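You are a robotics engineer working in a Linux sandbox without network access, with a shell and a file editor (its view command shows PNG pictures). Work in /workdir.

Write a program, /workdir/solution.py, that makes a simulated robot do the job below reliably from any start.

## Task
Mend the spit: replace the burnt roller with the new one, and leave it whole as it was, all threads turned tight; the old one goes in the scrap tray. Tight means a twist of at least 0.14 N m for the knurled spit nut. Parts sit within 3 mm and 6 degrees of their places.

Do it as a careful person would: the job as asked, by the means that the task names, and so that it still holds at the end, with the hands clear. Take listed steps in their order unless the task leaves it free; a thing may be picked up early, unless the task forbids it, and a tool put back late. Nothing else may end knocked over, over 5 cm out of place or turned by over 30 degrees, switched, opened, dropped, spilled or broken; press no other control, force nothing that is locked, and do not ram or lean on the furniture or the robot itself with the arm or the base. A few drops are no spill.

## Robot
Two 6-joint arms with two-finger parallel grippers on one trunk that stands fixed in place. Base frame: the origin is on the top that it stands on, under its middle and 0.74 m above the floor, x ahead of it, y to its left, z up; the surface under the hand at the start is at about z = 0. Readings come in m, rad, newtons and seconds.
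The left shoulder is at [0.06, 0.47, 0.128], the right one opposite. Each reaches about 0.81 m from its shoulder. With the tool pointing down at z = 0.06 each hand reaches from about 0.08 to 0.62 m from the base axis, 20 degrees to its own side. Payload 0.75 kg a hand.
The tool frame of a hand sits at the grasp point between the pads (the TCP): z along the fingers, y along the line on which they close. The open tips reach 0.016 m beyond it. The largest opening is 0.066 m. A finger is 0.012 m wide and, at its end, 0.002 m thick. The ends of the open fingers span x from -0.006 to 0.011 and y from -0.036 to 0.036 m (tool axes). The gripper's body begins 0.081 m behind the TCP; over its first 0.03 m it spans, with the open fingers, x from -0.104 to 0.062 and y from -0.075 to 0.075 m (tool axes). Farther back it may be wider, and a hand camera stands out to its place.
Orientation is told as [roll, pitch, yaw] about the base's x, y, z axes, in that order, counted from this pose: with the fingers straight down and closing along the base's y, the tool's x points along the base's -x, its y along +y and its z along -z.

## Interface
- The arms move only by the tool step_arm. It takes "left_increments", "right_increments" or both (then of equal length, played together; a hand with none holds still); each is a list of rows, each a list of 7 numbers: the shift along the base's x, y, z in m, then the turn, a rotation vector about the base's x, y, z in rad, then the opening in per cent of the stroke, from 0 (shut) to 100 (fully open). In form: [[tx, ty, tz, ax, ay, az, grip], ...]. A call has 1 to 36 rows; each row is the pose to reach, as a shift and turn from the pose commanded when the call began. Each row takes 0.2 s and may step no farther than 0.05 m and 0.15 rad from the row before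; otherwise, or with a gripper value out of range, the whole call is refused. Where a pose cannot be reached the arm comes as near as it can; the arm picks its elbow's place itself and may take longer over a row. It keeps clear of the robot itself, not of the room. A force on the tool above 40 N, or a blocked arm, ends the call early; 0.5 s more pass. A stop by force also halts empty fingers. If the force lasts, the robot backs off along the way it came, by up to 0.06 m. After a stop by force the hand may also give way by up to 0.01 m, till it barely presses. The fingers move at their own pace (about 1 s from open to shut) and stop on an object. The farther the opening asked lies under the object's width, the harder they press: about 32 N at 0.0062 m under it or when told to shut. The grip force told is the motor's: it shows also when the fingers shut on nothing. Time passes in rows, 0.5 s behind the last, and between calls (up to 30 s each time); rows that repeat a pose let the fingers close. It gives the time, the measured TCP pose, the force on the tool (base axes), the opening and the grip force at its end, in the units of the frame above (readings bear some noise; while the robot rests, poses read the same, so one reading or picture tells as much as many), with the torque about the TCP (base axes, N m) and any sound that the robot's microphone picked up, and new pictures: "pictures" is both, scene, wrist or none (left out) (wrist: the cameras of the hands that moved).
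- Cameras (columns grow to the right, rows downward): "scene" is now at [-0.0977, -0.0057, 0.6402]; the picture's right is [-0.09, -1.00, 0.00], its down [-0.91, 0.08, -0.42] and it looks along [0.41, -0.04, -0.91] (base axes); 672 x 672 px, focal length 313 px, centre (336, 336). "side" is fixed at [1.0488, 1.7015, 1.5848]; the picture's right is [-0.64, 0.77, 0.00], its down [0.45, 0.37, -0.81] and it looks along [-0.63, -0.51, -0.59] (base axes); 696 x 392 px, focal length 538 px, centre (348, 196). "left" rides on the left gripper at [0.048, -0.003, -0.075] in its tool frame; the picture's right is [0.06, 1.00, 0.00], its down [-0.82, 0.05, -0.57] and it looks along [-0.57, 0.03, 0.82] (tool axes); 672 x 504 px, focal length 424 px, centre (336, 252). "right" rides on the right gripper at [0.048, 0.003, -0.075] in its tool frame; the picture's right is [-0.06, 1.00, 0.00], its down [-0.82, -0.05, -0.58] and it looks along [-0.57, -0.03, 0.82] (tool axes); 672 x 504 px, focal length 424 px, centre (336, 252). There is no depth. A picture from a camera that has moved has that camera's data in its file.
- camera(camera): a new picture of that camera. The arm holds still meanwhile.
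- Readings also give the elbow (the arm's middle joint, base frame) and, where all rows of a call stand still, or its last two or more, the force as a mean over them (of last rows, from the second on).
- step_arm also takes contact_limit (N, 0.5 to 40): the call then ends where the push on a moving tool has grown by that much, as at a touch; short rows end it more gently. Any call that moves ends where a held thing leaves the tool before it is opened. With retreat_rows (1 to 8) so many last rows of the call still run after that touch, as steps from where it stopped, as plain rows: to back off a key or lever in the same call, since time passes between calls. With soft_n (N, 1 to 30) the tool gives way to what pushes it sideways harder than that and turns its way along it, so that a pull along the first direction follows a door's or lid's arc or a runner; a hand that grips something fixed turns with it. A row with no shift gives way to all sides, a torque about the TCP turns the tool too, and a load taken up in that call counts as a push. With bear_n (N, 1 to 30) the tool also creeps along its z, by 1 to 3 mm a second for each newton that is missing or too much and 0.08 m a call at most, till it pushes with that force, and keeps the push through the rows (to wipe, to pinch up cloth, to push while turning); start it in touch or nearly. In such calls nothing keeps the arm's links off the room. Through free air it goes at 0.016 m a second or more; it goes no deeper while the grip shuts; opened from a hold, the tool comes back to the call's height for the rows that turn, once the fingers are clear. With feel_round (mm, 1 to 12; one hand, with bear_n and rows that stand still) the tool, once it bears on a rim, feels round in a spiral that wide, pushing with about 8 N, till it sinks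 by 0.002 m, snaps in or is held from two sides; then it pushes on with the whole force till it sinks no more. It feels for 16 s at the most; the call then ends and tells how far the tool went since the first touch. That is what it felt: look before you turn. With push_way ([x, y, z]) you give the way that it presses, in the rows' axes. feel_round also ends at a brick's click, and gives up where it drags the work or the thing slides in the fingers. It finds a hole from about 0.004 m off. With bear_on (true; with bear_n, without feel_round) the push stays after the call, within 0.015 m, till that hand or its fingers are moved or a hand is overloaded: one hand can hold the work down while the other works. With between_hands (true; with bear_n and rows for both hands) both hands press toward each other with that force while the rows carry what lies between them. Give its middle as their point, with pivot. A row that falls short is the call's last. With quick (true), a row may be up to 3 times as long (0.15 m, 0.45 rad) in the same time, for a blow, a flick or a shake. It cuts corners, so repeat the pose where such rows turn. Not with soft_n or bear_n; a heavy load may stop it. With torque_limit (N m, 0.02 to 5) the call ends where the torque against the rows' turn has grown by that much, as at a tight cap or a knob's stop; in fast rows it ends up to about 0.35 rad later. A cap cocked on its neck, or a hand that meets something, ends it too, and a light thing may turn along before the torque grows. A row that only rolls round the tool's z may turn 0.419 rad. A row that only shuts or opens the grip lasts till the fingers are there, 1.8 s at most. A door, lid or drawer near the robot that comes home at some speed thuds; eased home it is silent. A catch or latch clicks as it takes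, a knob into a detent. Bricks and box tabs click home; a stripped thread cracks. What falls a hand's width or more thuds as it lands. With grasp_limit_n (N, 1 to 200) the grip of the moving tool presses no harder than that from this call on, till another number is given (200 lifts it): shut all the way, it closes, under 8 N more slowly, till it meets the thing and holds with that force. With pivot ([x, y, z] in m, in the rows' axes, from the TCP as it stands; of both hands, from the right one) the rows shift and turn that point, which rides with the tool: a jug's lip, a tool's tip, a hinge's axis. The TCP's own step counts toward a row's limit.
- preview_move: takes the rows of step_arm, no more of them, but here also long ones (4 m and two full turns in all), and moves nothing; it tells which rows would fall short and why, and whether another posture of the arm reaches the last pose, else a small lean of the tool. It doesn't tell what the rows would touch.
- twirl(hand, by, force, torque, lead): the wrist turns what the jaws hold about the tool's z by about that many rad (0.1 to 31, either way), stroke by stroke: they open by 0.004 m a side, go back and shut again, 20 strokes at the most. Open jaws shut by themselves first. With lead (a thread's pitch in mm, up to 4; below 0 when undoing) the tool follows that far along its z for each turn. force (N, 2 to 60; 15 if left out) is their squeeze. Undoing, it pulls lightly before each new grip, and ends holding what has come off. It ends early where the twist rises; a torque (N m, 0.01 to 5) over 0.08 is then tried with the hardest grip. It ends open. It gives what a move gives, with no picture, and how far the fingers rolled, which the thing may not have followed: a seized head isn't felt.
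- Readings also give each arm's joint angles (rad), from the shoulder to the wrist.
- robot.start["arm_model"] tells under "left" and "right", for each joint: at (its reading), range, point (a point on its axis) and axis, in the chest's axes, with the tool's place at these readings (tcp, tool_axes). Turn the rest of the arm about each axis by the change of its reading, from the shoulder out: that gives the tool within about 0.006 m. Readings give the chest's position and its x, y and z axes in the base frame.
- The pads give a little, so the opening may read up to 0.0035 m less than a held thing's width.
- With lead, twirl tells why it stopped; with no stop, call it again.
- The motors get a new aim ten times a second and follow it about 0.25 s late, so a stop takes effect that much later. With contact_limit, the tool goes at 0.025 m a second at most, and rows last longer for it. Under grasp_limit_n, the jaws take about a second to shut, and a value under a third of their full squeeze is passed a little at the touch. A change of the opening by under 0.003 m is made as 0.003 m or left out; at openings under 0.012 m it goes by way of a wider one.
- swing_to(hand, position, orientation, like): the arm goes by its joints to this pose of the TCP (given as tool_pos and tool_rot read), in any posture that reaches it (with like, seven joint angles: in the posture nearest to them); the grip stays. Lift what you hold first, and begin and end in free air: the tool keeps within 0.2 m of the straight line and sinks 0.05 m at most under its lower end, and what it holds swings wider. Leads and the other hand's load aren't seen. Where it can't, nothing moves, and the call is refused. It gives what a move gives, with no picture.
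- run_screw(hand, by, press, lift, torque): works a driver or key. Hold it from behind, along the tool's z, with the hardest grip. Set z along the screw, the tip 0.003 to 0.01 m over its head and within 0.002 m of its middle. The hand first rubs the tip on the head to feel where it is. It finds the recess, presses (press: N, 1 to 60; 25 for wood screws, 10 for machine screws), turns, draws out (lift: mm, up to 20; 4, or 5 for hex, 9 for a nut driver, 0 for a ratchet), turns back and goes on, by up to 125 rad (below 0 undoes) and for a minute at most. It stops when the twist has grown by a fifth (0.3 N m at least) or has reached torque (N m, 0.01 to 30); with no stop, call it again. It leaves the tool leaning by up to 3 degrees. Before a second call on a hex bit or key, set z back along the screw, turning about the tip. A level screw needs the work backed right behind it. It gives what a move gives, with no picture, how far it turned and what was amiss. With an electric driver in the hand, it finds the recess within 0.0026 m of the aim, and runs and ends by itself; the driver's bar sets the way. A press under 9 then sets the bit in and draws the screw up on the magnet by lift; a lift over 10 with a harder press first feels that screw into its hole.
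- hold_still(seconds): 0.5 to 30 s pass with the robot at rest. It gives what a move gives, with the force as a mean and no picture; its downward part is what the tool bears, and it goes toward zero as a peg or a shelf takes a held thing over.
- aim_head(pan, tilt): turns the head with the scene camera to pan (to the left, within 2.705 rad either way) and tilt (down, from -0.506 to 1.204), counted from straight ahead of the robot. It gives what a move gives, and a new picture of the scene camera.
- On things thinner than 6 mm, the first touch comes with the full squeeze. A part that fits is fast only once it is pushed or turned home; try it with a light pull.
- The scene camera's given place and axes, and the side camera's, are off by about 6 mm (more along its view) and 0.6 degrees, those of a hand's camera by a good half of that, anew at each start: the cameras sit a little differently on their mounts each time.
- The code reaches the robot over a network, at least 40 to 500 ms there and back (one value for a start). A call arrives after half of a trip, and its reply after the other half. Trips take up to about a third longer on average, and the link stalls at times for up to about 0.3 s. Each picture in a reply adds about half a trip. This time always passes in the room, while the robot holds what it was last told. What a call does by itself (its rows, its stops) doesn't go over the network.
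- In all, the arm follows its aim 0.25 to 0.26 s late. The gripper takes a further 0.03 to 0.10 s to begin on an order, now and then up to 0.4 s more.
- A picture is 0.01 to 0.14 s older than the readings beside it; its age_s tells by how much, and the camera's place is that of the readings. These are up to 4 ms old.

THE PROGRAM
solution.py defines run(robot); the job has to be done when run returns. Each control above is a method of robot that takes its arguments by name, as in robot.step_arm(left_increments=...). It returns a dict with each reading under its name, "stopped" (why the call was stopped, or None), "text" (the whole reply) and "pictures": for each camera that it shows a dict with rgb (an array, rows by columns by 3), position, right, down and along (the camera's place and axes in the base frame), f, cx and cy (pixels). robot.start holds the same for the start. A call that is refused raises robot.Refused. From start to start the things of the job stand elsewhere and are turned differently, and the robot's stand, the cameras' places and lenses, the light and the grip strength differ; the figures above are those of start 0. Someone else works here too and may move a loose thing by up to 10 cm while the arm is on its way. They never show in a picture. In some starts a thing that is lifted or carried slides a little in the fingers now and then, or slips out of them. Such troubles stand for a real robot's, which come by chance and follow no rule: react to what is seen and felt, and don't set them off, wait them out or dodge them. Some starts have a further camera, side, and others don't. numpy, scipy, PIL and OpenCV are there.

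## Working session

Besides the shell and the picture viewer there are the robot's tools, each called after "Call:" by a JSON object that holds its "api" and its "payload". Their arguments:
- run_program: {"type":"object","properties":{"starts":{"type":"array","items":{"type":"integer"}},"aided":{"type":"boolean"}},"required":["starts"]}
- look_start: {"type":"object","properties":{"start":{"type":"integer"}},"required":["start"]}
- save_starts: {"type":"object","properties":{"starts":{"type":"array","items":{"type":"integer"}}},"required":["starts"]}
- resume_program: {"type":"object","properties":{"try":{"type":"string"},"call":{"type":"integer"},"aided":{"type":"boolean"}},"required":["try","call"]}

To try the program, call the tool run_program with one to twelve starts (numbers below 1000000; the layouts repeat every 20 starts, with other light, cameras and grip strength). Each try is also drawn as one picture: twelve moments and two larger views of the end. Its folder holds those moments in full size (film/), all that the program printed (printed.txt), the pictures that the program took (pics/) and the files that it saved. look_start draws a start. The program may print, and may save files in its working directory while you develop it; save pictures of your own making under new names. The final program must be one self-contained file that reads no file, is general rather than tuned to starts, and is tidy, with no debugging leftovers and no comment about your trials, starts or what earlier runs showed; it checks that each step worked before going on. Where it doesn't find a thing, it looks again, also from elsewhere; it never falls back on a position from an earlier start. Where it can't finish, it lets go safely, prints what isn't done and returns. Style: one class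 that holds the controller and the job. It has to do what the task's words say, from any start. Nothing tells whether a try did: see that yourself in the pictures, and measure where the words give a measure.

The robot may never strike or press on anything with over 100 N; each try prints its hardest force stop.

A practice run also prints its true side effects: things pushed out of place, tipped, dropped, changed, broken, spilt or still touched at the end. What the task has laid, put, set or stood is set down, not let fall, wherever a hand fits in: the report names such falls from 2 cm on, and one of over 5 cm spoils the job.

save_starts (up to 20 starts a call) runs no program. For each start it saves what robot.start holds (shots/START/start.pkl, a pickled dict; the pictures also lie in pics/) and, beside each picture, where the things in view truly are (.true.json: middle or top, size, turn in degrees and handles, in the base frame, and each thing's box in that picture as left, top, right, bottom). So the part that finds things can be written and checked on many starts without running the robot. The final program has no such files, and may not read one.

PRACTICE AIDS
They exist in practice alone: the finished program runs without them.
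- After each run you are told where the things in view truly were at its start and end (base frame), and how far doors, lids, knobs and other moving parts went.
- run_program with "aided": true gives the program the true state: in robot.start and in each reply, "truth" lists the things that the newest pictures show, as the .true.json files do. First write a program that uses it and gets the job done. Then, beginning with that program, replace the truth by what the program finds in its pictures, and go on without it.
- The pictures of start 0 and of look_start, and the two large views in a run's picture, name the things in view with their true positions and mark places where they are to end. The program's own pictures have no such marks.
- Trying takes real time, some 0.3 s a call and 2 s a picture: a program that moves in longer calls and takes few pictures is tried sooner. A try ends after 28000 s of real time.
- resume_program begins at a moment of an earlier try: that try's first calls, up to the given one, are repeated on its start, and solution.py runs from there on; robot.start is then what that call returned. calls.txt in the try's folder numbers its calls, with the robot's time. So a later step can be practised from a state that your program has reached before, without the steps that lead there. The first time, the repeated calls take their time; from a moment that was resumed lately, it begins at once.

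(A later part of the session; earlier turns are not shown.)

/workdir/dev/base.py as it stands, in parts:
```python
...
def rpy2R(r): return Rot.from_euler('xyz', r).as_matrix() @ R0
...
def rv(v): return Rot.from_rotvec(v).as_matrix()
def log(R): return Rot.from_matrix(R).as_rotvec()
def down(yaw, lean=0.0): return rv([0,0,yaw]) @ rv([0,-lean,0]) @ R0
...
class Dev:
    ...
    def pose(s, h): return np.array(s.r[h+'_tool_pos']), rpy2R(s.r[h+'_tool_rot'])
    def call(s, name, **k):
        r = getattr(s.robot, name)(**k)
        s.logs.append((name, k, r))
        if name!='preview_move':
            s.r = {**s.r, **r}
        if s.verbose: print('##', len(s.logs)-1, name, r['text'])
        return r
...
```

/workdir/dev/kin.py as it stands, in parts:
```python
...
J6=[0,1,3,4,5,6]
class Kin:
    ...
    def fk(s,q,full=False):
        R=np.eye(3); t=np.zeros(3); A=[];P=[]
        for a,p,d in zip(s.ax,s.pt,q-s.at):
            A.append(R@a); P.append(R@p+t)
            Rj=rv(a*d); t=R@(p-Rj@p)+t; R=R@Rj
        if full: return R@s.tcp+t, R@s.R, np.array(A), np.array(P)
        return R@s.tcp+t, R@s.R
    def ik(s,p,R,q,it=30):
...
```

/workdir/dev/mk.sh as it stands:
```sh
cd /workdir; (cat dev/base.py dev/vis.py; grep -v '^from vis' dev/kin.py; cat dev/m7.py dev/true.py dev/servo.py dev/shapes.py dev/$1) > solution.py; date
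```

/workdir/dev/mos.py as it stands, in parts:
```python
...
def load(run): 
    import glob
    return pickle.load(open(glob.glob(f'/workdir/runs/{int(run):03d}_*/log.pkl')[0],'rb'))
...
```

Call:
{"api": "resume_program", "payload": {"try": "015_start7", "call": 201, "aided": true}}

```text
start 7: the program ran to its end; ended at 418 s after 82 calls; force stops 0; side effects: cone spit tip is still touched; cone spit burnt was dropped, not set down; picture: runs/016_start7/film.png
truly, at the start (base frame, m): spit stand middle [0.253, 0.089, 0.03], turned 5.0 degrees; spit spindle middle [0.253, 0.089, 0.121], turned 5.0 degrees; large roller middle [0.253, 0.089, 0.109], turned 5.0 degrees; new roller middle [0.263, 0.371, 0.024], turned -127.0 degrees; small roller middle [0.253, 0.089, 0.173], turned 5.0 degrees; end disc middle [0.253, 0.089, 0.193], turned 5.0 degrees; knurled spit nut middle [0.253, 0.089, 0.205], turned 5.0 degrees; spit end cap middle [0.253, 0.089, 0.225], turned 5.0 degrees; burnt roller middle [0.253, 0.089, 0.141], turned 5.0 degrees; cone spit scrap top [0.381, 0.257, 0.004], turned 28.0 degrees; roller board middle [0.225, 0.327, 0.01], turned 42.0 degrees; scrap tray middle [0.381, 0.257, 0.018], turned 28.0 degrees
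truly, at the end (base frame, m): spit stand middle [0.255, 0.093, 0.03], turned 8.0 degrees; spit spindle middle [0.256, 0.094, 0.121], turned 7.0 degrees; large roller middle [0.256, 0.094, 0.109], turned 5.0 degrees; new roller middle [0.263, 0.371, 0.024], turned -127.0 degrees; small roller middle [0.256, 0.095, 0.173], turned 4.0 degrees; end disc middle [0.256, 0.095, 0.193], turned -155.0 degrees; knurled spit nut middle [0.256, 0.095, 0.205], turned 118.0 degrees; spit end cap middle [0.256, 0.095, 0.225], turned 1.0 degrees; burnt roller middle [0.256, 0.095, 0.141], turned 3.0 degrees; cone spit scrap top [0.381, 0.257, 0.004], turned 28.0 degrees; scrap tray middle [0.381, 0.257, 0.018], turned 28.0 degrees; roller board middle [0.225, 0.327, 0.01], turned 42.0 degrees; cone spit leaflet middle [-0.114, 0.165, 0.133], turned 54.0 degrees
spit spindle [0.256, 0.096, 0.121] yaw 8.0 tilt 2 [0.015, 0.228]
         spit stand [0.255, 0.093, 0.03] yaw 8.0 tilt 0 [0.0, 0.06]
-0.5685216275505643
[58] t=391.9 tighten p=[257.8  89.5 215.9] z=[-3.7 -0.9] F=[-2.7, -3.9, 0.2] T=[0.26, -0.08, 0.5] w=0.0262 gf=33.5 None
         knurled spit nut [0.257, 0.095, 0.205] yaw 117.0 tilt 1 [0.198, 0.212]
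         spit spindle [0.256, 0.094, 0.121] yaw 5.0 tilt 1 [0.016, 0.227]
         spit stand [0.255, 0.093, 0.03] yaw 8.0 tilt 0 [0.0, 0.06]
-1.0562568302770647
     part cap [359.7 102.4   0.3] axis [-0. -0.] in tool [-5.9  0.2 69.8] 0.92
      err  [0.1 0.2 0.5]
[68] t=403.3 grip p=[361.5 100.   21.3] z=[-0.1 -0.3] F=[-1.5, 1.4, -0.2] T=[0.1, 0.02, 0.01] w=0.0168 gf=33.3 None
     part cap [257.4  95.7 249.7] axis [-0.6 -0.7] in tool [ 3.7  0.1 19.8] 0.66
     see  [255.9  90.1 226.7] axis [ 0.1 -0. ] in tool [-0.7 -4.  42.7] 0.89
      err  [-2.7 -0.3 -1. ]
      err  [1.6 0.5 1.2]
      err  [-0.5 -1.  -0.4]
      err  [ 0.2 -0.  -1.8]
         spit spindle [0.255, 0.093, 0.121] yaw 7.0 tilt 0 [0.016, 0.226]
         spit end cap [0.256, 0.093, 0.24] yaw 1.0 tilt 1 [0.229, 0.252]
[76] t=412.2 push p=[259.2  88.3 244.2] z=[-0.1  0.4] F=[6.6, -12.2, 5.7] T=[0.13, 0.14, -0.01] w=0.0168 gf=33.4 None
         spit end cap [0.257, 0.094, 0.235] yaw 1.0 tilt 1 [0.223, 0.247]
[77] t=413.3 push p=[259.7  88.3 239.2] z=[-0.   0.3] F=[6.2, -12.4, 5.4] T=[0.16, 0.15, -0.01] w=0.0168 gf=32.7 None
         spit end cap [0.257, 0.094, 0.23] yaw 1.0 tilt 1 [0.218, 0.241]
[78] t=414.3 push p=[259.5  88.1 235.5] z=[0.2 0.2] F=[5.3, -11.9, 6.4] T=[0.18, 0.14, 0.02] w=0.0168 gf=33.3 None
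         spit end cap [0.257, 0.094, 0.226] yaw 1.0 tilt 1 [0.214, 0.238]
[79] t=415.3 push p=[259.3  89.  235.2] z=[ 0.5 -0.5] F=[6.1, -12.4, 9.8] T=[0.17, 0.13, 0.0] w=0.0168 gf=32.7 None
         spit end cap [0.257, 0.094, 0.226] yaw 1.0 tilt 1 [0.214, 0.237]
[80] t=416.3 push p=[258.5  90.  235.3] z=[ 0.8 -1. ] F=[4.7, -10.5, 13.0] T=[0.16, 0.13, -0.02] w=0.0168 gf=33.1 None
         spit end cap [0.257, 0.095, 0.226] yaw 1.0 tilt 1 [0.214, 0.237]
[81] t=417.3 push p=[258.3  90.  234.4] z=[ 0.9 -1.5] F=[4.1, -10.7, 14.6] T=[0.27, 0.26, 0.02] w=0.0168 gf=32.9 None heard: snap
         spit end cap [0.256, 0.095, 0.225] yaw 1.0 tilt 1 [0.213, 0.237]
[82] t=418.3 push p=[258.1  90.3 234.4] z=[ 1.2 -2.3] F=[3.0, -8.4, 19.1] T=[0.24, 0.27, -0.02] w=0.0168 gf=32.8 None
         spit end cap [0.256, 0.095, 0.225] yaw 1.0 tilt 2 [0.213, 0.237]
```

```bash
cd /workdir; cut -c1-220 runs/016_start7/printed.txt | head -150
```

```text
     see  [257.1  91.4 217. ] axis [-0.2  0.2] in tool [-1.  -0.4 -0.8] 0.74
      err  [ 0.2 -3.1 -0.8]
      err  [ 0.9 -2.3 -9.8]
[6] t=294.8 turn p=[256.5  88.8 205.7] z=[-0.4  1.5] F=[4.2, -10.7, 6.7] T=[0.2, 0.06, 0.06] w=0.0319 gf=13.6 None
         knurled spit nut [0.256, 0.092, 0.211] yaw 149.0 tilt 0 [0.204, 0.218]
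         spit spindle [0.256, 0.092, 0.121] yaw 7.0 tilt 0 [0.016, 0.226]
         spit stand [0.255, 0.093, 0.03] yaw 8.0 tilt 0 [0.0, 0.06]
-2.9108050087122335
     see  [258.   91.  217.2] axis [0.2 0.1] in tool [ -3.8   1.6 -17.5] 0.8
      err  [  2.6  -4.7 -17.7]
      err  [-0.5 -0.7 -1.2]
[12] t=305.8 turn p=[257.5  91.3 216.5] z=[0.4 0.8] F=[4.1, -8.9, 7.4] T=[0.23, 0.01, 0.09] w=0.0262 gf=14.9 None
         knurled spit nut [0.259, 0.092, 0.21] yaw -173.0 tilt 1 [0.203, 0.217]
         spit spindle [0.257, 0.092, 0.121] yaw 8.0 tilt 1 [0.015, 0.227]
         spit stand [0.255, 0.093, 0.03] yaw 8.0 tilt 0 [0.0, 0.06]
-2.887521069027588
     see  [257.4  90.9 217.5] axis [-0. -0.] in tool [-0.8  1.5 -5.2] 0.85
      err  [ 2.1 -2.3 -5.2]
      err  [-1.3 -1.5 -2.4]
[19] t=317.2 turn p=[257.4  91.  215.5] z=[0.7 0.7] F=[4.1, -10.2, 9.2] T=[0.23, 0.04, 0.07] w=0.0262 gf=15.4 None
         knurled spit nut [0.258, 0.093, 0.209] yaw -137.0 tilt 1 [0.202, 0.216]
         spit spindle [0.257, 0.092, 0.121] yaw 8.0 tilt 1 [0.016, 0.227]
         spit stand [0.255, 0.093, 0.03] yaw 8.0 tilt 0 [0.0, 0.06]
-2.890665557910009
     see  [257.2  90.8 217.7] axis [-0.  0.] in tool [-1.4  1.7 -6.9] 0.82
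      err  [ 2.4 -2.8 -6.9]
      err  [-0.9 -1.1  0.1]
[24] t=327.1 turn p=[257.   90.5 218.3] z=[0.5 0.6] F=[4.6, -9.2, 7.2] T=[0.26, -0.03, 0.03] w=0.0262 gf=14.9 None
         knurled spit nut [0.258, 0.092, 0.208] yaw -102.0 tilt 1 [0.2, 0.215]
         spit spindle [0.257, 0.092, 0.121] yaw 8.0 tilt 1 [0.016, 0.227]
         spit stand [0.255, 0.093, 0.03] yaw 8.0 tilt 0 [0.0, 0.06]
-2.893448480379518
     see  [257.4  91.  217.2] axis [-0.   0.1] in tool [-2.  -0.1 -3.4] 0.82
      err  [ 0.7 -3.9 -3.4]
      err  [ 0.2 -0.1 -2.9]
[31] t=339.7 turn p=[257.3  92.1 215.4] z=[0.5 0.5] F=[5.0, -10.0, 7.3] T=[0.26, -0.01, 0.05] w=0.0262 gf=14.5 None
         knurled spit nut [0.259, 0.093, 0.207] yaw -65.0 tilt 1 [0.199, 0.214]
         spit spindle [0.257, 0.093, 0.121] yaw 8.0 tilt 1 [0.016, 0.227]
         spit stand [0.255, 0.093, 0.03] yaw 8.0 tilt 0 [0.0, 0.06]
-2.8944946249993238
     see  [256.8  90.9 216.8] axis [-0.3 -0. ] in tool [-0.   1.5 -5.7] 0.74
      err  [ 1.8 -1.6 -5.7]
      err  [ 0.8 -0.2 -0.9]
[38] t=352.7 turn p=[254.9  91.2 216.5] z=[0.6 0.3] F=[4.7, -11.0, 6.1] T=[0.24, -0.05, 0.05] w=0.0262 gf=15.4 None
         knurled spit nut [0.256, 0.092, 0.205] yaw -30.0 tilt 0 [0.198, 0.213]
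         spit spindle [0.256, 0.092, 0.121] yaw 8.0 tilt 0 [0.016, 0.226]
         spit stand [0.255, 0.093, 0.03] yaw 8.0 tilt 0 [0.0, 0.06]
-2.890762036902485
     see  [256.6  90.8 217. ] axis [-0.2 -0.1] in tool [-0.9  0.1 -4.1] 0.77
      err  [ 0.7 -2.8 -4.1]
      err  [ 0.1 -0.2  0. ]
[44] t=364.7 turn p=[256.7  91.7 218.3] z=[0.1 2. ] F=[1.7, 2.2, 0.7] T=[-0.14, -0.17, -0.1] w=0.026 gf=10.8 stopped in row 12 (left hand): the torque grew by the amount asked; the commanded pose is now the measured one 
         knurled spit nut [0.253, 0.09, 0.205] yaw 128.0 tilt 1 [0.197, 0.212]
         spit spindle [0.254, 0.091, 0.121] yaw 10.0 tilt 1 [0.015, 0.227]
         spit stand [0.255, 0.093, 0.03] yaw 8.0 tilt 0 [0.0, 0.06]
-0.9249630207906513
     see  [257.1  90.4 215.8] axis [-0.  0.] in tool [-2.3 -3.   5.6] 0.83
      err  [-5.1  3.2  5.8]
      err  [-0.2 -3.6 -4.5]
      err  [ 0.7 -1.1 -2.4]
         knurled spit nut [0.256, 0.093, 0.205] yaw 127.0 tilt 0 [0.198, 0.212]
         spit spindle [0.256, 0.093, 0.121] yaw 9.0 tilt 0 [0.016, 0.226]
         spit stand [0.255, 0.093, 0.03] yaw 8.0 tilt 0 [0.0, 0.06]
[52] t=375.5 tighten p=[259.9  89.7 212.7] z=[-0.8 -0.1] F=[2.0, -5.4, 2.4] T=[0.18, 0.03, 0.03] w=0.0313 gf=32.4 None
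         knurled spit nut [0.255, 0.095, 0.205] yaw 126.0 tilt 1 [0.198, 0.212]
         spit spindle [0.255, 0.094, 0.121] yaw 8.0 tilt 1 [0.016, 0.227]
         spit stand [0.255, 0.093, 0.03] yaw 8.0 tilt 0 [0.0, 0.06]
0.45175013519512885
[54] t=380.4 tighten p=[258.8  90.3 213.3] z=[-1.8 -0.4] F=[-1.7, 2.3, 0.2] T=[-0.08, -0.09, 0.05] w=0.0313 gf=32.9 None
         knurled spit nut [0.255, 0.097, 0.205] yaw 126.0 tilt 2 [0.197, 0.212]
         spit spindle [0.255, 0.095, 0.121] yaw 8.0 tilt 2 [0.015, 0.227]
         spit stand [0.255, 0.093, 0.03] yaw 8.0 tilt 0 [0.0, 0.06]
-0.06371681019058124
[56] t=386.2 tighten p=[257.9  89.4 215.1] z=[-2.7 -0.7] F=[-3.1, 2.1, -8.6] T=[-0.13, -0.33, 0.15] w=0.0286 gf=33.7 None
         knurled spit nut [0.256, 0.098, 0.205] yaw 126.0 tilt 2 [0.197, 0.213]
         spit spindle [0.256, 0.096, 0.121] yaw 8.0 tilt 2 [0.015, 0.228]
         spit stand [0.255, 0.093, 0.03] yaw 8.0 tilt 0 [0.0, 0.06]
-0.5685216275505643
[58] t=391.9 tighten p=[257.8  89.5 215.9] z=[-3.7 -0.9] F=[-2.7, -3.9, 0.2] T=[0.26, -0.08, 0.5] w=0.0262 gf=33.5 None
         knurled spit nut [0.257, 0.095, 0.205] yaw 117.0 tilt 1 [0.198, 0.212]
         spit spindle [0.256, 0.094, 0.121] yaw 5.0 tilt 1 [0.016, 0.227]
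         spit stand [0.255, 0.093, 0.03] yaw 8.0 tilt 0 [0.0, 0.06]
-1.0562568302770647
     part cap [359.7 102.4   0.3] axis [-0. -0.] in tool [-5.9  0.2 69.8] 0.92
      err  [0.1 0.2 0.5]
[68] t=403.3 grip p=[361.5 100.   21.3] z=[-0.1 -0.3] F=[-1.5, 1.4, -0.2] T=[0.1, 0.02, 0.01] w=0.0168 gf=33.3 None
     part cap [257.4  95.7 249.7] axis [-0.6 -0.7] in tool [ 3.7  0.1 19.8] 0.66
     see  [255.9  90.1 226.7] axis [ 0.1 -0. ] in tool [-0.7 -4.  42.7] 0.89
      err  [-2.7 -0.3 -1. ]
      err  [1.6 0.5 1.2]
      err  [-0.5 -1.  -0.4]
      err  [ 0.2 -0.  -1.8]
         spit spindle [0.255, 0.093, 0.121] yaw 7.0 tilt 0 [0.016, 0.226]
         spit end cap [0.256, 0.093, 0.24] yaw 1.0 tilt 1 [0.229, 0.252]
[76] t=412.2 push p=[259.2  88.3 244.2] z=[-0.1  0.4] F=[6.6, -12.2, 5.7] T=[0.13, 0.14, -0.01] w=0.0168 gf=33.4 None
         spit end cap [0.257, 0.094, 0.235] yaw 1.0 tilt 1 [0.223, 0.247]
[77] t=413.3 push p=[259.7  88.3 239.2] z=[-0.   0.3] F=[6.2, -12.4, 5.4] T=[0.16, 0.15, -0.01] w=0.0168 gf=32.7 None
         spit end cap [0.257, 0.094, 0.23] yaw 1.0 tilt 1 [0.218, 0.241]
[78] t=414.3 push p=[259.5  88.1 235.5] z=[0.2 0.2] F=[5.3, -11.9, 6.4] T=[0.18, 0.14, 0.02] w=0.0168 gf=33.3 None
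         spit end cap [0.257, 0.094, 0.226] yaw 1.0 tilt 1 [0.214, 0.238]
[79] t=415.3 push p=[259.3  89.  235.2] z=[ 0.5 -0.5] F=[6.1, -12.4, 9.8] T=[0.17, 0.13, 0.0] w=0.0168 gf=32.7 None
         spit end cap [0.257, 0.094, 0.226] yaw 1.0 tilt 1 [0.214, 0.237]
[80] t=416.3 push p=[258.5  90.  235.3] z=[ 0.8 -1. ] F=[4.7, -10.5, 13.0] T=[0.16, 0.13, -0.02] w=0.0168 gf=33.1 None
         spit end cap [0.257, 0.095, 0.226] yaw 1.0 tilt 1 [0.214, 0.237]
[81] t=417.3 push p=[258.3  90.  234.4] z=[ 0.9 -1.5] F=[4.1, -10.7, 14.6] T=[0.27, 0.26, 0.02] w=0.0168 gf=32.9 None heard: snap
         spit end cap [0.256, 0.095, 0.225] yaw 1.0 tilt 1 [0.213, 0.237]
[82] t=418.3 push p=[258.1  90.3 234.4] z=[ 1.2 -2.3] F=[3.0, -8.4, 19.1] T=[0.24, 0.27, -0.02] w=0.0168 gf=32.8 None
         spit end cap [0.256, 0.095, 0.225] yaw 1.0 tilt 2 [0.213, 0.237]
```

```bash
cd /workdir; cat > dev/t8.py <<'E'
import sys,glob; sys.path.insert(0,'/workdir/dev')
from base import *; from kin import *
def rows(f,h):
    L=pickle.load(open(f,'rb')); r=L[0][2]
    K=Kin(r['arm_model'][h],np.array(r['chest position'])); c=np.array(r[h+'_tool_pos']); C=rpy2R(r[h+'_tool_rot']); out=[]
    for n,k,r in L[1:]:
        row=np.array(k[h+'_increments'][-1]); c=c+row[:3]; C=rv(row[3:6])@C
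        q=K.ik(np.array(r[h+'_tool_pos']),rpy2R(r[h+'_tool_rot']),np.array(r[h+'_joint angles'])[J6]); qc=K.ik(c,C,q)
        p1,R1,A,P=K.fk(q,True); Jv=np.cross(A,p1-P).T; Jw=A.T
        out.append(dict(q=q,lag=qc-q,Jv=Jv,Jw=Jw,F=np.array(r[h+'_force']),T=np.array(r[h+'_ft_torque']),c=c,C=C,p=p1,R=R1))
    return out
if __name__=='__main__':
  for f in ('runs/012_start7','runs/012_start21'):
    for o in rows(f+'/log.pkl','right'):
        Jv=o['Jv']; g=-Jv@Jv.T@o['F']
        print((o['q']*1e3).round().astype(int),(o['lag']*1e3).round().astype(int),'F',o['F'],'tau3',np.linalg.solve(Jv[:,:3],g).round(2),'JtF',(-Jv.T@o['F'])[:3].round(2),'JwT',(-o['Jw'].T@o['T']).round(2))
E
python3 dev/t8.py
```

```text
[-295   88 1025   -2 1841   -2] [ -5  12 -25   2   9   2] F [-10.5   3.9 -11.4] tau3 [-0.33 -0.32 -6.55] JtF [-0.26 -1.9  -4.21] JwT [-0.04  0.17  0.17 -0.05  0.17  0.03]
[-244  150 1061   56 1788   57] [ 4 10 -1  4  2  3] F [ 1.6 -0.8  5.5] tau3 [0.19 1.63 2.3 ] JtF [0.18 1.93 1.86] JwT [-0.02 -0.18 -0.18  0.05 -0.18  0.02]
[-358   75  944  -57 1910  -62] [ -2 -35  -4  -3   0   2] F [ 1.   0.3 -6.3] tau3 [-0.34 -2.54 -1.95] JtF [-0.25 -2.6  -1.84] JwT [-0.03  0.15  0.15 -0.06  0.15  0.01]
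[-242  148 1064   53 1787   56] [ 2 12 -4  7  3  4] F [-0.1 -0.3  3.2] tau3 [0.14 1.27 1.06] JtF [0.13 1.32 0.99] JwT [-0.02 -0.14 -0.14  0.09 -0.14  0.03]
[-357   67  955  -54 1904  -54] [ -3 -27 -15  -6   6  -6] F [-1.2  0.4 -5.4] tau3 [ 0.01 -1.42 -2.11] JtF [ 0.03 -1.72 -1.66] JwT [-0.03  0.19  0.19 -0.08  0.19  0.  ]
[-243  151  945   57 1906   56] [ 3  9 -5  3  4  4] F [-1.7  0.5  2. ] tau3 [-0.07  1.38  0.21] JtF [-0.05  1.2   0.48] JwT [ 0.   -0.2  -0.2   0.05 -0.2  -0.  ]
[-352   71 1052  -60 1793  -54] [ -8 -31   8   0  -3  -6] F [12.5 -3.5 10.2] tau3 [-0.62 -0.72  6.69] JtF [-0.56  1.05  4.05] JwT [-0.03 -0.21 -0.21 -0.09 -0.21  0.02]
[-243  152  956   52 1900   51] [  3   8 -16   8  10   9] F [-12.7   2.4 -11.3] tau3 [ 0.28  0.15 -6.82] JtF [ 0.17 -1.62 -4.16] JwT [-0.03  0.14  0.14  0.06  0.14  0.05]
[-357   67 1060  -59 1788  -59] [ -3 -27   0  -1   2  -1] F [11.7 -4.7 10.9] tau3 [ 0.05 -0.34  6.88] JtF [-0.02  1.41  4.27] JwT [-0.02 -0.22 -0.22 -0.07 -0.22  0.02]
[-359   67 1061  -61 1788  -60] [ -1 -27  -1   1   2   0] F [13.1 -4.1  9.3] tau3 [-0.5  -1.31  6.56] JtF [-0.46  0.53  3.84] JwT [ 0.01 -0.25 -0.25 -0.06 -0.25 -0.01]
[-359   68 1060  -59 1791  -61] [  3 -24  -4   3   3   5] F [ 2.2 -1.2 -1.3] tau3 [ 0.13 -1.34  0.13] JtF [ 0.11 -1.08 -0.25] JwT [ 0.02  0.18  0.18  0.11  0.18 -0.  ]
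[-355   67 1061  -58 1790  -55] [  3 -19  -9   6   8   3] F [ 2.8 -1.6 -0.7] tau3 [ 0.22 -1.36  0.51] JtF [ 0.17 -1.01 -0.01] JwT [ 0.02  0.15  0.15  0.04  0.15 -0.02]
[-350   67 1060  -55 1793  -53] [  2 -15 -12   7   9   5] F [ 1.9 -2.2 -0.5] tau3 [ 0.66 -1.06  0.44] JtF [ 0.53 -0.78  0.01] JwT [0.   0.11 0.11 0.1  0.12 0.02]
[-348   66 1059  -47 1798  -49] [  4 -10 -15   3   8   5] F [-3.   0.4 -6.1] tau3 [ 0.32 -1.22 -2.85] JtF [ 0.28 -1.72 -2.11] JwT [ 0.01  0.12  0.12  0.05  0.12 -0.  ]
[-340   66 1059  -47 1798  -39] [  0  -6 -19   7  12  -1] F [-0.7  0.4 -3.7] tau3 [-0.08 -1.08 -1.49] JtF [-0.05 -1.27 -1.21] JwT [-0.03 -0.04 -0.04 -0.02 -0.04  0.03]
[-339   68 1056  -38 1802  -36] [  3  -4 -20   2  12   0] F [-6.5  2.3 -9.2] tau3 [ 0.02 -0.99 -4.87] JtF [ 0.05 -2.03 -3.33] JwT [0.01 0.17 0.17 0.08 0.17 0.  ]
[-335   66 1046  -35 1810  -37] [  3   2 -14   3   8   5] F [-8.   2.1 -9.3] tau3 [ 0.35 -0.52 -5.21] JtF [ 0.31 -1.72 -3.42] JwT [ 0.03  0.16  0.16  0.1   0.16 -0.01]
[-333   66 1044  -29 1815  -31] [  5   6 -16   1   7   3] F [-11.1   2.9 -10.5] tau3 [ 0.47  0.18 -6.36] JtF [ 0.41 -1.43 -3.98] JwT [-0.01  0.2   0.2   0.07  0.2   0.02]
[-326   67 1042  -27 1815  -23] [  2   9 -18   3  11  -1] F [-8.9  1.9 -8.8] tau3 [ 0.54 -0.04 -5.2 ] JtF [ 0.46 -1.33 -3.3 ] JwT [ 0.01  0.13  0.13  0.    0.13 -0.01]
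[-322   74 1031  -26 1826  -22] [  2   6 -11   6   4   2] F [-9.3  1.5 -8.6] tau3 [ 0.77  0.12 -5.17] JtF [ 0.64 -1.19 -3.23] JwT [ 0.04  0.08  0.08  0.09  0.08 -0.02]
[-316   75 1031  -24 1825  -19] [  0   9 -15   8   9   3] F [-10.    3.1 -10.4] tau3 [ 0.11 -0.14 -6.08] JtF [ 0.11 -1.63 -3.86] JwT [-0.01  0.1   0.1   0.08  0.11  0.03]
[-311   82 1023  -16 1832  -11] [ -1   6 -11   4   6  -1] F [-6.3  1.9 -4.7] tau3 [ 0.08  0.58 -3.18] JtF [ 0.07 -0.31 -1.85] JwT [ 0.02 -0.09 -0.09  0.06 -0.09 -0.01]
[-310   86 1021  -12 1837   -8] [  2   6 -13   4   5   0] F [-10.8   3.8 -11. ] tau3 [-0.14 -0.04 -6.49] JtF [-0.1  -1.66 -4.09] JwT [0.   0.17 0.17 0.07 0.17 0.01]
[-299   93 1019   -2 1841   -9] [ -1   7 -19   2   9   9] F [ -9.8   3.3 -10.5] tau3 [-0.13 -0.29 -6.05] JtF [-0.1  -1.76 -3.87] JwT [-0.05  0.13  0.13 -0.    0.13  0.05]
[-242  158 1050   54 1794   58] [ 2  2 10  6 -4  2] F [ 1.7 -1.3  4.9] tau3 [0.43 1.33 2.15] JtF [0.37 1.65 1.69] JwT [-0.05 -0.25 -0.25  0.07 -0.25  0.05]
[-349   72  950  -59 1903  -52] [-11 -32 -10  -1   7  -8] F [-0.3 -0.2 -6.5] tau3 [ 0.11 -2.21 -2.25] JtF [ 0.11 -2.41 -1.95] JwT [ 0.02  0.18  0.18 -0.05  0.18 -0.04]
[-239  157 1055   56 1790   60] [-1  3  5  4  0  0] F [ 2.4 -0.6  5. ] tau3 [0.01 1.22 2.33] JtF [0.03 1.59 1.77] JwT [-0.04 -0.26 -0.26  0.06 -0.26  0.04]
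[-356   59  963  -58 1903  -57] [ -4 -19 -23  -2   7  -3] F [-0.1  0.6 -6.3] tau3 [-0.28 -2.08 -2.21] JtF [-0.19 -2.29 -1.89] JwT [ 0.03  0.18  0.18 -0.04  0.17 -0.05]
[-244  144  960   54 1905   52] [  4  16 -20   6   5   8] F [-3.2  0.6 -0.1] tau3 [ 0.06  1.09 -0.83] JtF [ 0.04  0.69 -0.23] JwT [ 0.01 -0.22 -0.22  0.05 -0.22 -0.01]
[-360   72 1049  -58 1795  -64] [  0 -32  11  -2  -5   4] F [11.8 -3.5  9.7] tau3 [-0.53 -0.68  6.35] JtF [-0.48  1.    3.84] JwT [-0.01 -0.2  -0.2  -0.08 -0.2   0.  ]
[-240  162  945   56 1904   59] [ 0 -2 -5  4  6  1] F [-12.5   2.4 -10.1] tau3 [ 0.22  0.51 -6.39] JtF [ 0.12 -1.22 -3.78] JwT [ 0.04  0.24  0.24  0.07  0.24 -0.02]
[-356   72 1056  -57 1793  -61] [ -4 -32   4  -3  -3   1] F [12.2 -4.1  9.6] tau3 [-0.31 -0.88  6.47] JtF [-0.3   0.86  3.87] JwT [ 0.01 -0.19 -0.19 -0.04 -0.19 -0.01]
[-357   72 1057  -59 1792  -62] [ -3 -32   3  -1  -2   2] F [12.  -4.9 10.1] tau3 [ 0.09 -0.73  6.68] JtF [0.01 1.03 4.04] JwT [-0.01 -0.22 -0.22 -0.07 -0.22  0.01]
[-356   71 1057  -58 1792  -60] [  0 -27  -1   2   2   4] F [ 2.2  0.1 -0.9] tau3 [-0.45 -1.03  0.16] JtF [-0.36 -0.82 -0.15] JwT [ 0.05  0.11  0.11  0.07  0.1  -0.04]
[-351   72 1056  -57 1793  -57] [ -1 -24  -4   5   5   5] F [ 4.8 -1.8  2.1] tau3 [-0.03 -0.99  1.97] JtF [-0.04 -0.34  1.  ] JwT [ 0.02 -0.02 -0.02 -0.02 -0.02 -0.03]
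[-351   71 1053  -51 1798  -53] [  3 -19  -5   3   4   5] F [-4.9  0.2 -8.2] tau3 [ 0.75 -1.41 -4.  ] JtF [ 0.64 -2.16 -2.88] JwT [ 0.01  0.19  0.19  0.06  0.19 -0.01]
[-346   72 1051  -47 1800  -44] [  2 -16  -7   3   6   0] F [-3.1  0.1 -5.3] tau3 [ 0.48 -0.93 -2.57] JtF [ 0.4  -1.41 -1.85] JwT [ 0.01  0.12  0.12  0.05  0.12 -0.  ]
[-340   72 1049  -46 1801  -39] [  0 -12  -9   6   9  -1] F [-2.2 -0.2 -4. ] tau3 [ 0.45 -0.78 -1.88] JtF [ 0.38 -1.12 -1.38] JwT [ 0.    0.21  0.21 -0.    0.21 -0.01]
[-338   70 1052  -40 1804  -37] [  2  -6 -16   4  10   1] F [-5.6  0.7 -7. ] tau3 [ 0.61 -0.66 -3.76] JtF [ 0.51 -1.48 -2.55] JwT [0.   0.21 0.21 0.06 0.21 0.01]
[-334   71 1045  -35 1812  -33] [  2  -3 -13   3   6   1] F [-9.4  2.5 -9. ] tau3 [ 0.39  0.08 -5.44] JtF [ 0.35 -1.29 -3.42] JwT [ 0.06  0.2   0.2   0.06  0.2  -0.06]
[-329   72 1043  -32 1814  -28] [  1   0 -15   4   8   0] F [-8.5  3.2 -9.4] tau3 [-0.11 -0.28 -5.44] JtF [-0.06 -1.58 -3.5 ] JwT [ 0.04  0.17  0.17  0.05  0.17 -0.04]
[-325   71 1043  -28 1813  -23] [  1   5 -19   4  13  -1] F [-7.7  2.6 -8. ] tau3 [ 0.03 -0.1  -4.72] JtF [ 0.04 -1.25 -3.01] JwT [ 0.02  0.06  0.06  0.02  0.06 -0.02]
[-324   81 1025  -23 1829  -24] [ 4 -1 -5  3  1  4] F [-10.3   2.6 -11.6] tau3 [ 0.42 -0.55 -6.52] JtF [ 0.37 -2.08 -4.23] JwT [-0.01  0.2   0.2   0.05  0.2   0.02]
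[-316   81 1025  -23 1828  -22] [ 0  3 -9  7  6  6] F [-4.   0.2 -2.8] tau3 [ 0.53  0.33 -1.88] JtF [ 0.43 -0.2  -1.1 ] JwT [-0.04 -0.04 -0.04 -0.01 -0.04  0.04]
[-313   85 1020  -20 1837  -17] [ 1  3 -8  8  1  5] F [-10.7   2.5  -9.9] tau3 [ 0.47  0.2  -6.  ] JtF [ 0.4  -1.34 -3.71] JwT [0.   0.23 0.23 0.05 0.23 0.01]
[-310   85 1019   -8 1837  -11] [  2   7 -11   0   5   3] F [-9.   2.1 -8.9] tau3 [ 0.37 -0.05 -5.24] JtF [ 0.31 -1.35 -3.3 ] JwT [-0.01  0.09  0.09  0.04  0.09  0.02]
```

```bash
cd /workdir; cat > dev/e15.py <<'E'
def run(robot):
    d=Dev(robot); h='right'; K=Kin(robot.start['arm_model'][h],np.array(robot.start['chest position'])); cmd=d.pose(h)
    q=K.ik(*cmd,np.array(d.r[h+'_joint angles'])[J6]); out=[]
    def go(qs):
        nonlocal cmd,q
        rows=[]
        for qt in qs:
            a,b=K.fk(q),K.fk(qt); n=max(1,int(np.ceil(np.linalg.norm(a[0]-b[0])/.035)),int(np.ceil(np.abs(qt-q).max()/.1)),int(np.ceil(np.linalg.norm(log(a[1]@b[1].T))/.1)))
            for i in range(1,n+1):
                p,R=K.fk(q+(qt-q)*i/n); rows.append([*map(float,p-cmd[0]),*map(float,log(R@cmd[1].T)),100.])
            way=np.sign(qt-q); q=qt
        d.call('step_arm',right_increments=rows); cmd=K.fk(q)
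        qm=K.ik(*d.pose(h),q); out.append((q,way,q-qm)); print(q.round(2),way,((q-qm)*1e3).round(), [l for l in d.r['text'].split('\n') if 'reach' in l])
    for r,z in ((.25,.3),(.35,.3),(.45,.28),(.49,.23),(.45,.15),(.55,.08),(.45,.06),(.35,.06),(.25,.06),(.25,.18)):
        b=K.ik(np.array([.06+r*np.cos(.3),-.47+r*np.sin(.3),z]),down(.3),q)
        for s in ([1,1,-1,1,1,1],[-1,-1,1,-1,-1,-1],[1,1,1,1,-1,1],[-1,-1,-1,-1,1,-1]):
            go([b-np.array(s)*[.02,.05,.04,.02,.02,.02],b])
    pickle.dump(out,open('lags.pkl','wb'))
E
sh dev/mk.sh e15.py
```

```text
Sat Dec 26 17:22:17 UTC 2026
```

Call:
{"api": "run_program", "payload": {"starts": [7,27,47]}}

```text
start 7: the program ran to its end; ended at 50 s after 40 calls; force stops 0; side effects: none; picture: runs/017_start7/film.png
truly, at the start (base frame, m): spit stand middle [0.253, 0.089, 0.03], turned 5.0 degrees; spit spindle middle [0.253, 0.089, 0.121], turned 5.0 degrees; large roller middle [0.253, 0.089, 0.109], turned 5.0 degrees; new roller middle [0.263, 0.371, 0.024], turned -127.0 degrees; small roller middle [0.253, 0.089, 0.173], turned 5.0 degrees; end disc middle [0.253, 0.089, 0.193], turned 5.0 degrees; knurled spit nut middle [0.253, 0.089, 0.205], turned 5.0 degrees; spit end cap middle [0.253, 0.089, 0.225], turned 5.0 degrees; burnt roller middle [0.253, 0.089, 0.141], turned 5.0 degrees; cone spit scrap top [0.381, 0.257, 0.004], turned 28.0 degrees; roller board middle [0.225, 0.327, 0.01], turned 42.0 degrees; scrap tray middle [0.381, 0.257, 0.018], turned 28.0 degrees
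truly, at the end (base frame, m): spit stand middle [0.253, 0.089, 0.03], turned 5.0 degrees; spit spindle middle [0.253, 0.089, 0.121], turned 5.0 degrees; large roller middle [0.253, 0.089, 0.109], turned 5.0 degrees; new roller middle [0.263, 0.371, 0.024], turned -127.0 degrees; small roller middle [0.253, 0.089, 0.173], turned 5.0 degrees; end disc middle [0.253, 0.089, 0.193], turned 5.0 degrees; knurled spit nut middle [0.253, 0.089, 0.205], turned 5.0 degrees; spit end cap middle [0.253, 0.089, 0.225], turned 5.0 degrees; burnt roller middle [0.253, 0.089, 0.141], turned 5.0 degrees; cone spit scrap top [0.381, 0.257, 0.004], turned 28.0 degrees; roller board middle [0.225, 0.327, 0.01], turned 42.0 degrees; scrap tray middle [0.381, 0.257, 0.018], turned 28.0 degrees
[ 1.  1.  1.  1. -1.  1.] [ 4. 10. -9. -0.  6.  4.] []
[ 0.3   0.51  0.83  0.    1.8  -0.  ] [-1. -1. -1. -1.  1. -1.] [ -4. -28. -31.  -0.  15.  -3.] []
[ 0.3   0.33  1.39 -0.    1.43 -0.  ] [ 1.  1. -1.  1.  1.  1.] [  2.   3. -20.   5.   9.   6.] []
[ 0.3   0.33  1.39 -0.    1.43 -0.  ] [-1. -1.  1. -1. -1. -1.] [ -4. -21.  -8.  -4.   5.  -6.] []
[ 0.3   0.33  1.39 -0.    1.43 -0.  ] [ 1.  1.  1.  1. -1.  1.] [-0. 10. -5.  7.  3. -1.] []
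[ 0.3   0.33  1.39 -0.    1.43 -0.  ] [-1. -1. -1. -1.  1. -1.] [ -6. -29. -26.   2.  13.  -6.] []
[ 0.3   0.77  0.88 -0.    1.49 -0.  ] [ 1.  1. -1.  1.  1.  1.] [  1.  16. -40.   7.  21.   2.] []
[ 0.3   0.77  0.88 -0.    1.49 -0.  ] [-1. -1.  1. -1. -1. -1.] [ -5. -16. -16.  -0.   7.  -6.] []
[ 0.3   0.77  0.88 -0.    1.49 -0.  ] [ 1.  1.  1.  1. -1.  1.] [ -0.  10. -24.   4.  16.  -0.] []
[ 0.3   0.77  0.88 -0.    1.49 -0.  ] [-1. -1. -1. -1.  1. -1.] [ -4. -25. -51.  -2.  27.  -5.] []
[ 0.3   0.41  1.57 -0.    1.16 -0.  ] [ 1.  1. -1.  1.  1.  1.] [ -1.   0. -24.  10.  12.  -5.] []
[ 0.3   0.41  1.57 -0.    1.16 -0.  ] [-1. -1.  1. -1. -1. -1.] [ -5. -19. -14.  -1.  10.  -2.] []
[ 0.3   0.41  1.57 -0.    1.16 -0.  ] [ 1.  1.  1.  1. -1.  1.] [  4.  13. -13.  -0.   8.   8.] []
[ 0.3   0.41  1.57 -0.    1.16 -0.  ] [-1. -1. -1. -1.  1. -1.] [ -6. -26. -29.  -0.  18.  -2.] []
[ 0.3   0.12  2.01 -0.    1.01 -0.  ] [ 1.  1. -1.  1.  1.  1.] [ -2.   6. -18.  11.  10.  -6.] []
[ 0.3   0.12  2.01 -0.    1.01 -0.  ] [-1. -1.  1. -1. -1. -1.] [ -6. -15.  -9.  -2.   8.  -5.] []
[ 0.3   0.12  2.01 -0.    1.01 -0.  ] [ 1.  1.  1.  1. -1.  1.] [ 2. 13. -3.  5.  1.  1.] []
[ 0.3   0.12  2.01 -0.    1.01 -0.  ] [-1. -1. -1. -1.  1. -1.] [ -7. -17. -26.  -3.  14.  -4.] []
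[ 0.3  -0.18  2.37 -0.    0.95 -0.  ] [ 1.  1. -1.  1.  1.  1.] [  4.  17. -17.   2.   9.   6.] []
[ 0.3  -0.18  2.37 -0.    0.95 -0.  ] [-1. -1.  1. -1. -1. -1.] [-3. -9. -4. -5. -1. -6.] []
[ 0.3  -0.18  2.37 -0.    0.95 -0.  ] [ 1.  1.  1.  1. -1.  1.] [-1. 18.  2.  6. -6.  0.] []
[ 0.3  -0.18  2.37 -0.    0.95 -0.  ] [-1. -1. -1. -1.  1. -1.] [ -2. -11. -19.  -3.   5.  -2.] []
[ 0.3  -0.35  2.09 -0.    1.4  -0.  ] [ 1.  1. -1.  1.  1.  1.] [  1.  16. -15.   2.   2.   6.] []
[ 0.3  -0.35  2.09 -0.    1.4  -0.  ] [-1. -1.  1. -1. -1. -1.] [ -9. -13.   3.  -1.  -4. -12.] []
[ 0.3  -0.35  2.09 -0.    1.4  -0.  ] [ 1.  1.  1.  1. -1.  1.] [-1. 18.  1.  5. -4.  0.] []
[ 0.3  -0.35  2.09 -0.    1.4  -0.  ] [-1. -1. -1. -1.  1. -1.] [-11. -13. -17.   1.   6.  -7.] []

start 27: the program ran to its end; ended at 66 s after 40 calls; force stops 0; side effects: none; picture: runs/017_start27/film.png
truly, at the start (base frame, m): spit stand middle [0.253, 0.089, 0.03], turned 5.0 degrees; spit spindle middle [0.253, 0.089, 0.121], turned 5.0 degrees; large roller middle [0.253, 0.089, 0.109], turned 5.0 degrees; new roller middle [0.263, 0.371, 0.024], turned -127.0 degrees; small roller middle [0.253, 0.089, 0.173], turned 5.0 degrees; end disc middle [0.253, 0.089, 0.193], turned 5.0 degrees; knurled spit nut middle [0.253, 0.089, 0.205], turned 5.0 degrees; spit end cap middle [0.253, 0.089, 0.225], turned 5.0 degrees; burnt roller middle [0.253, 0.089, 0.141], turned 5.0 degrees; cone spit scrap top [0.381, 0.257, 0.004], turned 28.0 degrees; roller board middle [0.225, 0.327, 0.01], turned 42.0 degrees; scrap tray middle [0.381, 0.257, 0.018], turned 28.0 degrees
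truly, at the end (base frame, m): spit stand middle [0.253, 0.089, 0.03], turned 5.0 degrees; spit spindle middle [0.253, 0.089, 0.121], turned 5.0 degrees; large roller middle [0.253, 0.089, 0.109], turned 5.0 degrees; new roller middle [0.263, 0.371, 0.024], turned -127.0 degrees; small roller middle [0.253, 0.089, 0.173], turned 5.0 degrees; end disc middle [0.253, 0.089, 0.193], turned 5.0 degrees; knurled spit nut middle [0.253, 0.089, 0.205], turned 5.0 degrees; spit end cap middle [0.253, 0.089, 0.225], turned 5.0 degrees; burnt roller middle [0.253, 0.089, 0.141], turned 5.0 degrees; cone spit scrap top [0.381, 0.257, 0.004], turned 28.0 degrees; roller board middle [0.225, 0.327, 0.01], turned 42.0 degrees; scrap tray middle [0.381, 0.257, 0.018], turned 28.0 degrees
1.  1.  1. -1.  1.] [ -0.   8. -19.   4.  13.   5.] []
[ 0.3   0.51  0.83  0.    1.8  -0.  ] [-1. -1. -1. -1.  1. -1.] [ -5. -24. -31.  -0.  13.  -3.] []
[ 0.3   0.33  1.39  0.    1.43 -0.  ] [ 1.  1. -1.  1.  1.  1.] [  1.   4. -24.   5.  15.   4.] []
[ 0.3   0.33  1.39  0.    1.43 -0.  ] [-1. -1.  1. -1. -1. -1.] [ -3. -20.  -6.  -0.   5.  -3.] []
[ 0.3   0.33  1.39  0.    1.43 -0.  ] [ 1.  1.  1.  1. -1.  1.] [ 3. 10. -6.  2.  6.  3.] []
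[ 0.3   0.33  1.39  0.    1.43 -0.  ] [-1. -1. -1. -1.  1. -1.] [ -6. -27. -26.  -0.  11.  -8.] []
[ 0.3   0.77  0.88  0.    1.49 -0.  ] [ 1.  1. -1.  1.  1.  1.] [  3.  19. -48.   2.  27.   3.] []
[ 0.3   0.77  0.88  0.    1.49 -0.  ] [-1. -1.  1. -1. -1. -1.] [ -4. -18. -22.  -2.  14.  -6.] []
[ 0.3   0.77  0.88  0.    1.49 -0.  ] [ 1.  1.  1.  1. -1.  1.] [  2.  14. -26.   5.  16.   3.] []
[ 0.3   0.77  0.88  0.    1.49 -0.  ] [-1. -1. -1. -1.  1. -1.] [ -4. -33. -43.  -0.  24.  -4.] []
[ 0.3   0.41  1.57  0.    1.16 -0.  ] [ 1.  1. -1.  1.  1.  1.] [  1.   0. -23.   6.  14.   1.] []
[ 0.3   0.41  1.57  0.    1.16 -0.  ] [-1. -1.  1. -1. -1. -1.] [ -6. -20. -11.  -2.   9.  -3.] []
[ 0.3   0.41  1.57  0.    1.16 -0.  ] [ 1.  1.  1.  1. -1.  1.] [ -0.  12. -10.   5.   8.  -0.] []
[ 0.3   0.41  1.57  0.    1.16 -0.  ] [-1. -1. -1. -1.  1. -1.] [ -7. -32. -25.   2.  10.  -6.] []
[ 0.3   0.12  2.01  0.    1.01 -0.  ] [ 1.  1. -1.  1.  1.  1.] [  3.   5. -21.   2.  14.   4.] []
[ 0.3   0.12  2.01  0.    1.01 -0.  ] [-1. -1.  1. -1. -1. -1.] [ -4. -18.  -4.  -5.   2.  -2.] []
[ 0.3   0.12  2.01  0.    1.01 -0.  ] [ 1.  1.  1.  1. -1.  1.] [ 2. 12. -7.  5.  8. -1.] []
[ 0.3   0.12  2.01  0.    1.01 -0.  ] [-1. -1. -1. -1.  1. -1.] [ -5. -20. -25.  -2.  13.  -2.] []
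[ 0.3  -0.18  2.37  0.    0.95 -0.  ] [ 1.  1. -1.  1.  1.  1.] [  3.  18. -21.   4.  13.   5.] []
[ 0.3  -0.18  2.37  0.    0.95 -0.  ] [-1. -1.  1. -1. -1. -1.] [-4. -9. -1. -4. -2. -7.] []
[ 0.3  -0.18  2.37  0.    0.95 -0.  ] [ 1.  1.  1.  1. -1.  1.] [ 1. 21. -1.  6. -6.  4.] []
[ 0.3  -0.18  2.37  0.    0.95 -0.  ] [-1. -1. -1. -1.  1. -1.] [-12. -10. -21.   2.   3. -13.] []
[ 0.3  -0.35  2.09  0.    1.4  -0.  ] [ 1.  1. -1.  1.  1.  1.] [  2.  19. -22.   5.   8.   5.] []
[ 0.3  -0.35  2.09  0.    1.4  -0.  ] [-1. -1.  1. -1. -1. -1.] [ -6. -12.   4.  -2.  -7.   0.] []
[ 0.3  -0.35  2.09  0.    1.4  -0.  ] [ 1.  1.  1.  1. -1.  1.] [ 1. 18.  1.  5. -5. -3.] []
[ 0.3  -0.35  2.09  0.    1.4  -0.  ] [-1. -1. -1. -1.  1. -1.] [ -5. -12. -16.  -3.   3.  -0.] []

start 47: the program ran to its end; ended at 55 s after 40 calls; force stops 0; side effects: none; picture: runs/017_start47/film.png
truly, at the start (base frame, m): spit stand middle [0.253, 0.089, 0.03], turned 5.0 degrees; spit spindle middle [0.253, 0.089, 0.121], turned 5.0 degrees; large roller middle [0.253, 0.089, 0.109], turned 5.0 degrees; new roller middle [0.263, 0.371, 0.024], turned -127.0 degrees; small roller middle [0.253, 0.089, 0.173], turned 5.0 degrees; end disc middle [0.253, 0.089, 0.193], turned 5.0 degrees; knurled spit nut middle [0.253, 0.089, 0.205], turned 5.0 degrees; spit end cap middle [0.253, 0.089, 0.225], turned 5.0 degrees; burnt roller middle [0.253, 0.089, 0.141], turned 5.0 degrees; cone spit scrap top [0.381, 0.257, 0.004], turned 28.0 degrees; roller board middle [0.225, 0.327, 0.01], turned 42.0 degrees; scrap tray middle [0.381, 0.257, 0.018], turned 28.0 degrees
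truly, at the end (base frame, m): spit stand middle [0.253, 0.089, 0.03], turned 5.0 degrees; spit spindle middle [0.253, 0.089, 0.121], turned 5.0 degrees; large roller middle [0.253, 0.089, 0.109], turned 5.0 degrees; new roller middle [0.263, 0.371, 0.024], turned -127.0 degrees; small roller middle [0.253, 0.089, 0.173], turned 5.0 degrees; end disc middle [0.253, 0.089, 0.193], turned 5.0 degrees; knurled spit nut middle [0.253, 0.089, 0.205], turned 5.0 degrees; spit end cap middle [0.253, 0.089, 0.225], turned 5.0 degrees; burnt roller middle [0.253, 0.089, 0.141], turned 5.0 degrees; cone spit scrap top [0.381, 0.257, 0.004], turned 28.0 degrees; roller board middle [0.225, 0.327, 0.01], turned 42.0 degrees; scrap tray middle [0.381, 0.257, 0.018], turned 28.0 degrees
[ 1.  1.  1.  1. -1.  1.] [-5. -6. 17.  5. -5. -8.] []
[ 0.3   0.51  0.83  0.    1.8  -0.  ] [-1. -1. -1. -1.  1. -1.] [ -7. -30. -39.   2.  26.  -2.] []
[ 0.3   0.33  1.39  0.    1.43 -0.  ] [ 1.  1. -1.  1.  1.  1.] [ -0.   5. -26.   4.  14.   1.] []
[ 0.3   0.33  1.39  0.    1.43 -0.  ] [-1. -1.  1. -1. -1. -1.] [ -2. -21.  -6.  -4.   3.  -6.] []
[ 0.3   0.33  1.39  0.    1.43 -0.  ] [ 1.  1.  1.  1. -1.  1.] [-2. 11. -8.  7.  6. -5.] []
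[ 0.3   0.33  1.39  0.    1.43 -0.  ] [-1. -1. -1. -1.  1. -1.] [ -7. -32. -19.   2.  13.  -9.] []
[ 0.3   0.77  0.88  0.    1.49 -0.  ] [ 1.  1. -1.  1.  1.  1.] [  2.  19. -46.   7.  24.   1.] []
[ 0.3   0.77  0.88  0.    1.49 -0.  ] [-1. -1.  1. -1. -1. -1.] [ -2. -16. -13.  -4.   6.  -4.] []
[ 0.3   0.77  0.88  0.    1.49 -0.  ] [ 1.  1.  1.  1. -1.  1.] [ 7. -3. -7.  3. 10.  6.] []
[ 0.3   0.77  0.88  0.    1.49 -0.  ] [-1. -1. -1. -1.  1. -1.] [ -4. -32. -44.   2.  26.  -6.] []
[ 0.3   0.41  1.57  0.    1.16 -0.  ] [ 1.  1. -1.  1.  1.  1.] [  3.  -0. -24.   4.  12.   1.] []
[ 0.3   0.41  1.57  0.    1.16 -0.  ] [-1. -1.  1. -1. -1. -1.] [ -5. -26.  -6.  -4.   8.  -1.] []
[ 0.3   0.41  1.57  0.    1.16 -0.  ] [ 1.  1.  1.  1. -1.  1.] [-2. 10. -6.  4.  3. -0.] []
[ 0.3   0.41  1.57  0.    1.16 -0.  ] [-1. -1. -1. -1.  1. -1.] [ -3. -32. -24.  -5.  14.  -1.] []
[ 0.3   0.12  2.01  0.    1.01 -0.  ] [ 1.  1. -1.  1.  1.  1.] [  4.   7. -21.   6.  11.   2.] []
[ 0.3   0.12  2.01  0.    1.01 -0.  ] [-1. -1.  1. -1. -1. -1.] [ -3. -17.  -3.  -4.  -1.   1.] []
[ 0.3   0.12  2.01  0.    1.01 -0.  ] [ 1.  1.  1.  1. -1.  1.] [ 5. 14. -3.  2.  5.  5.] []
[ 0.3   0.12  2.01  0.    1.01 -0.  ] [-1. -1. -1. -1.  1. -1.] [ -4. -17. -25.  -5.  12.  -1.] []
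[ 0.3  -0.18  2.37  0.    0.95 -0.  ] [ 1.  1. -1.  1.  1.  1.] [  8.  17. -15.   4.   1.   5.] []
[ 0.3  -0.18  2.37  0.    0.95 -0.  ] [-1. -1.  1. -1. -1. -1.] [ -2. -11.  -4.  -2.  -2.   2.] []
[ 0.3  -0.18  2.37  0.    0.95 -0.  ] [ 1.  1.  1.  1. -1.  1.] [ 4. 18. -7.  2.  5.  2.] []
[ 0.3  -0.18  2.37  0.    0.95 -0.  ] [-1. -1. -1. -1.  1. -1.] [ -6.  -6. -18.  -3.   0.  -5.] []
[ 0.3  -0.35  2.09  0.    1.4  -0.  ] [ 1.  1. -1.  1.  1.  1.] [ -2.  22. -27.   9.  11.  -2.] []
[ 0.3  -0.35  2.09  0.    1.4  -0.  ] [-1. -1.  1. -1. -1. -1.] [ -5. -11.  -3.  -0.   1.  -1.] []
[ 0.3  -0.35  2.09  0.    1.4  -0.  ] [ 1.  1.  1.  1. -1.  1.] [  0.  10.  14.  -0. -10.   4.] []
[ 0.3  -0.35  2.09  0.    1.4  -0.  ] [-1. -1. -1. -1.  1. -1.] [-15. -13.  -7.  -5.  -6. -19.] []
```

```bash
cd /workdir; ls -la --time-style=full-iso runs/017*/ | grep -E 'lags|printed|film.png'
```

```text
-rw-r--r--  1 agent agent 979193 1970-01-01 00:00:00.000000000 +0000 film.png
-rw-r--r--  1 agent agent   7327 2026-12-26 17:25:06.739918122 +0000 lags.pkl
-rw-r--r--  1 agent agent   3912 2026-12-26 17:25:06.737074343 +0000 printed.txt
-rw-r--r--  1 agent agent 1091870 1970-01-01 00:00:00.000000000 +0000 film.png
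-rw-r--r--  1 agent agent    7327 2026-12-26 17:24:53.089593607 +0000 lags.pkl
-rw-r--r--  1 agent agent    3912 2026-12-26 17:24:53.087917623 +0000 printed.txt
-rw-r--r--  1 agent agent 1072427 1970-01-01 00:00:00.000000000 +0000 film.png
-rw-r--r--  1 agent agent    7327 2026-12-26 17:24:45.802337561 +0000 lags.pkl
-rw-r--r--  1 agent agent    3906 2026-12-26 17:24:45.799917357 +0000 printed.txt
```

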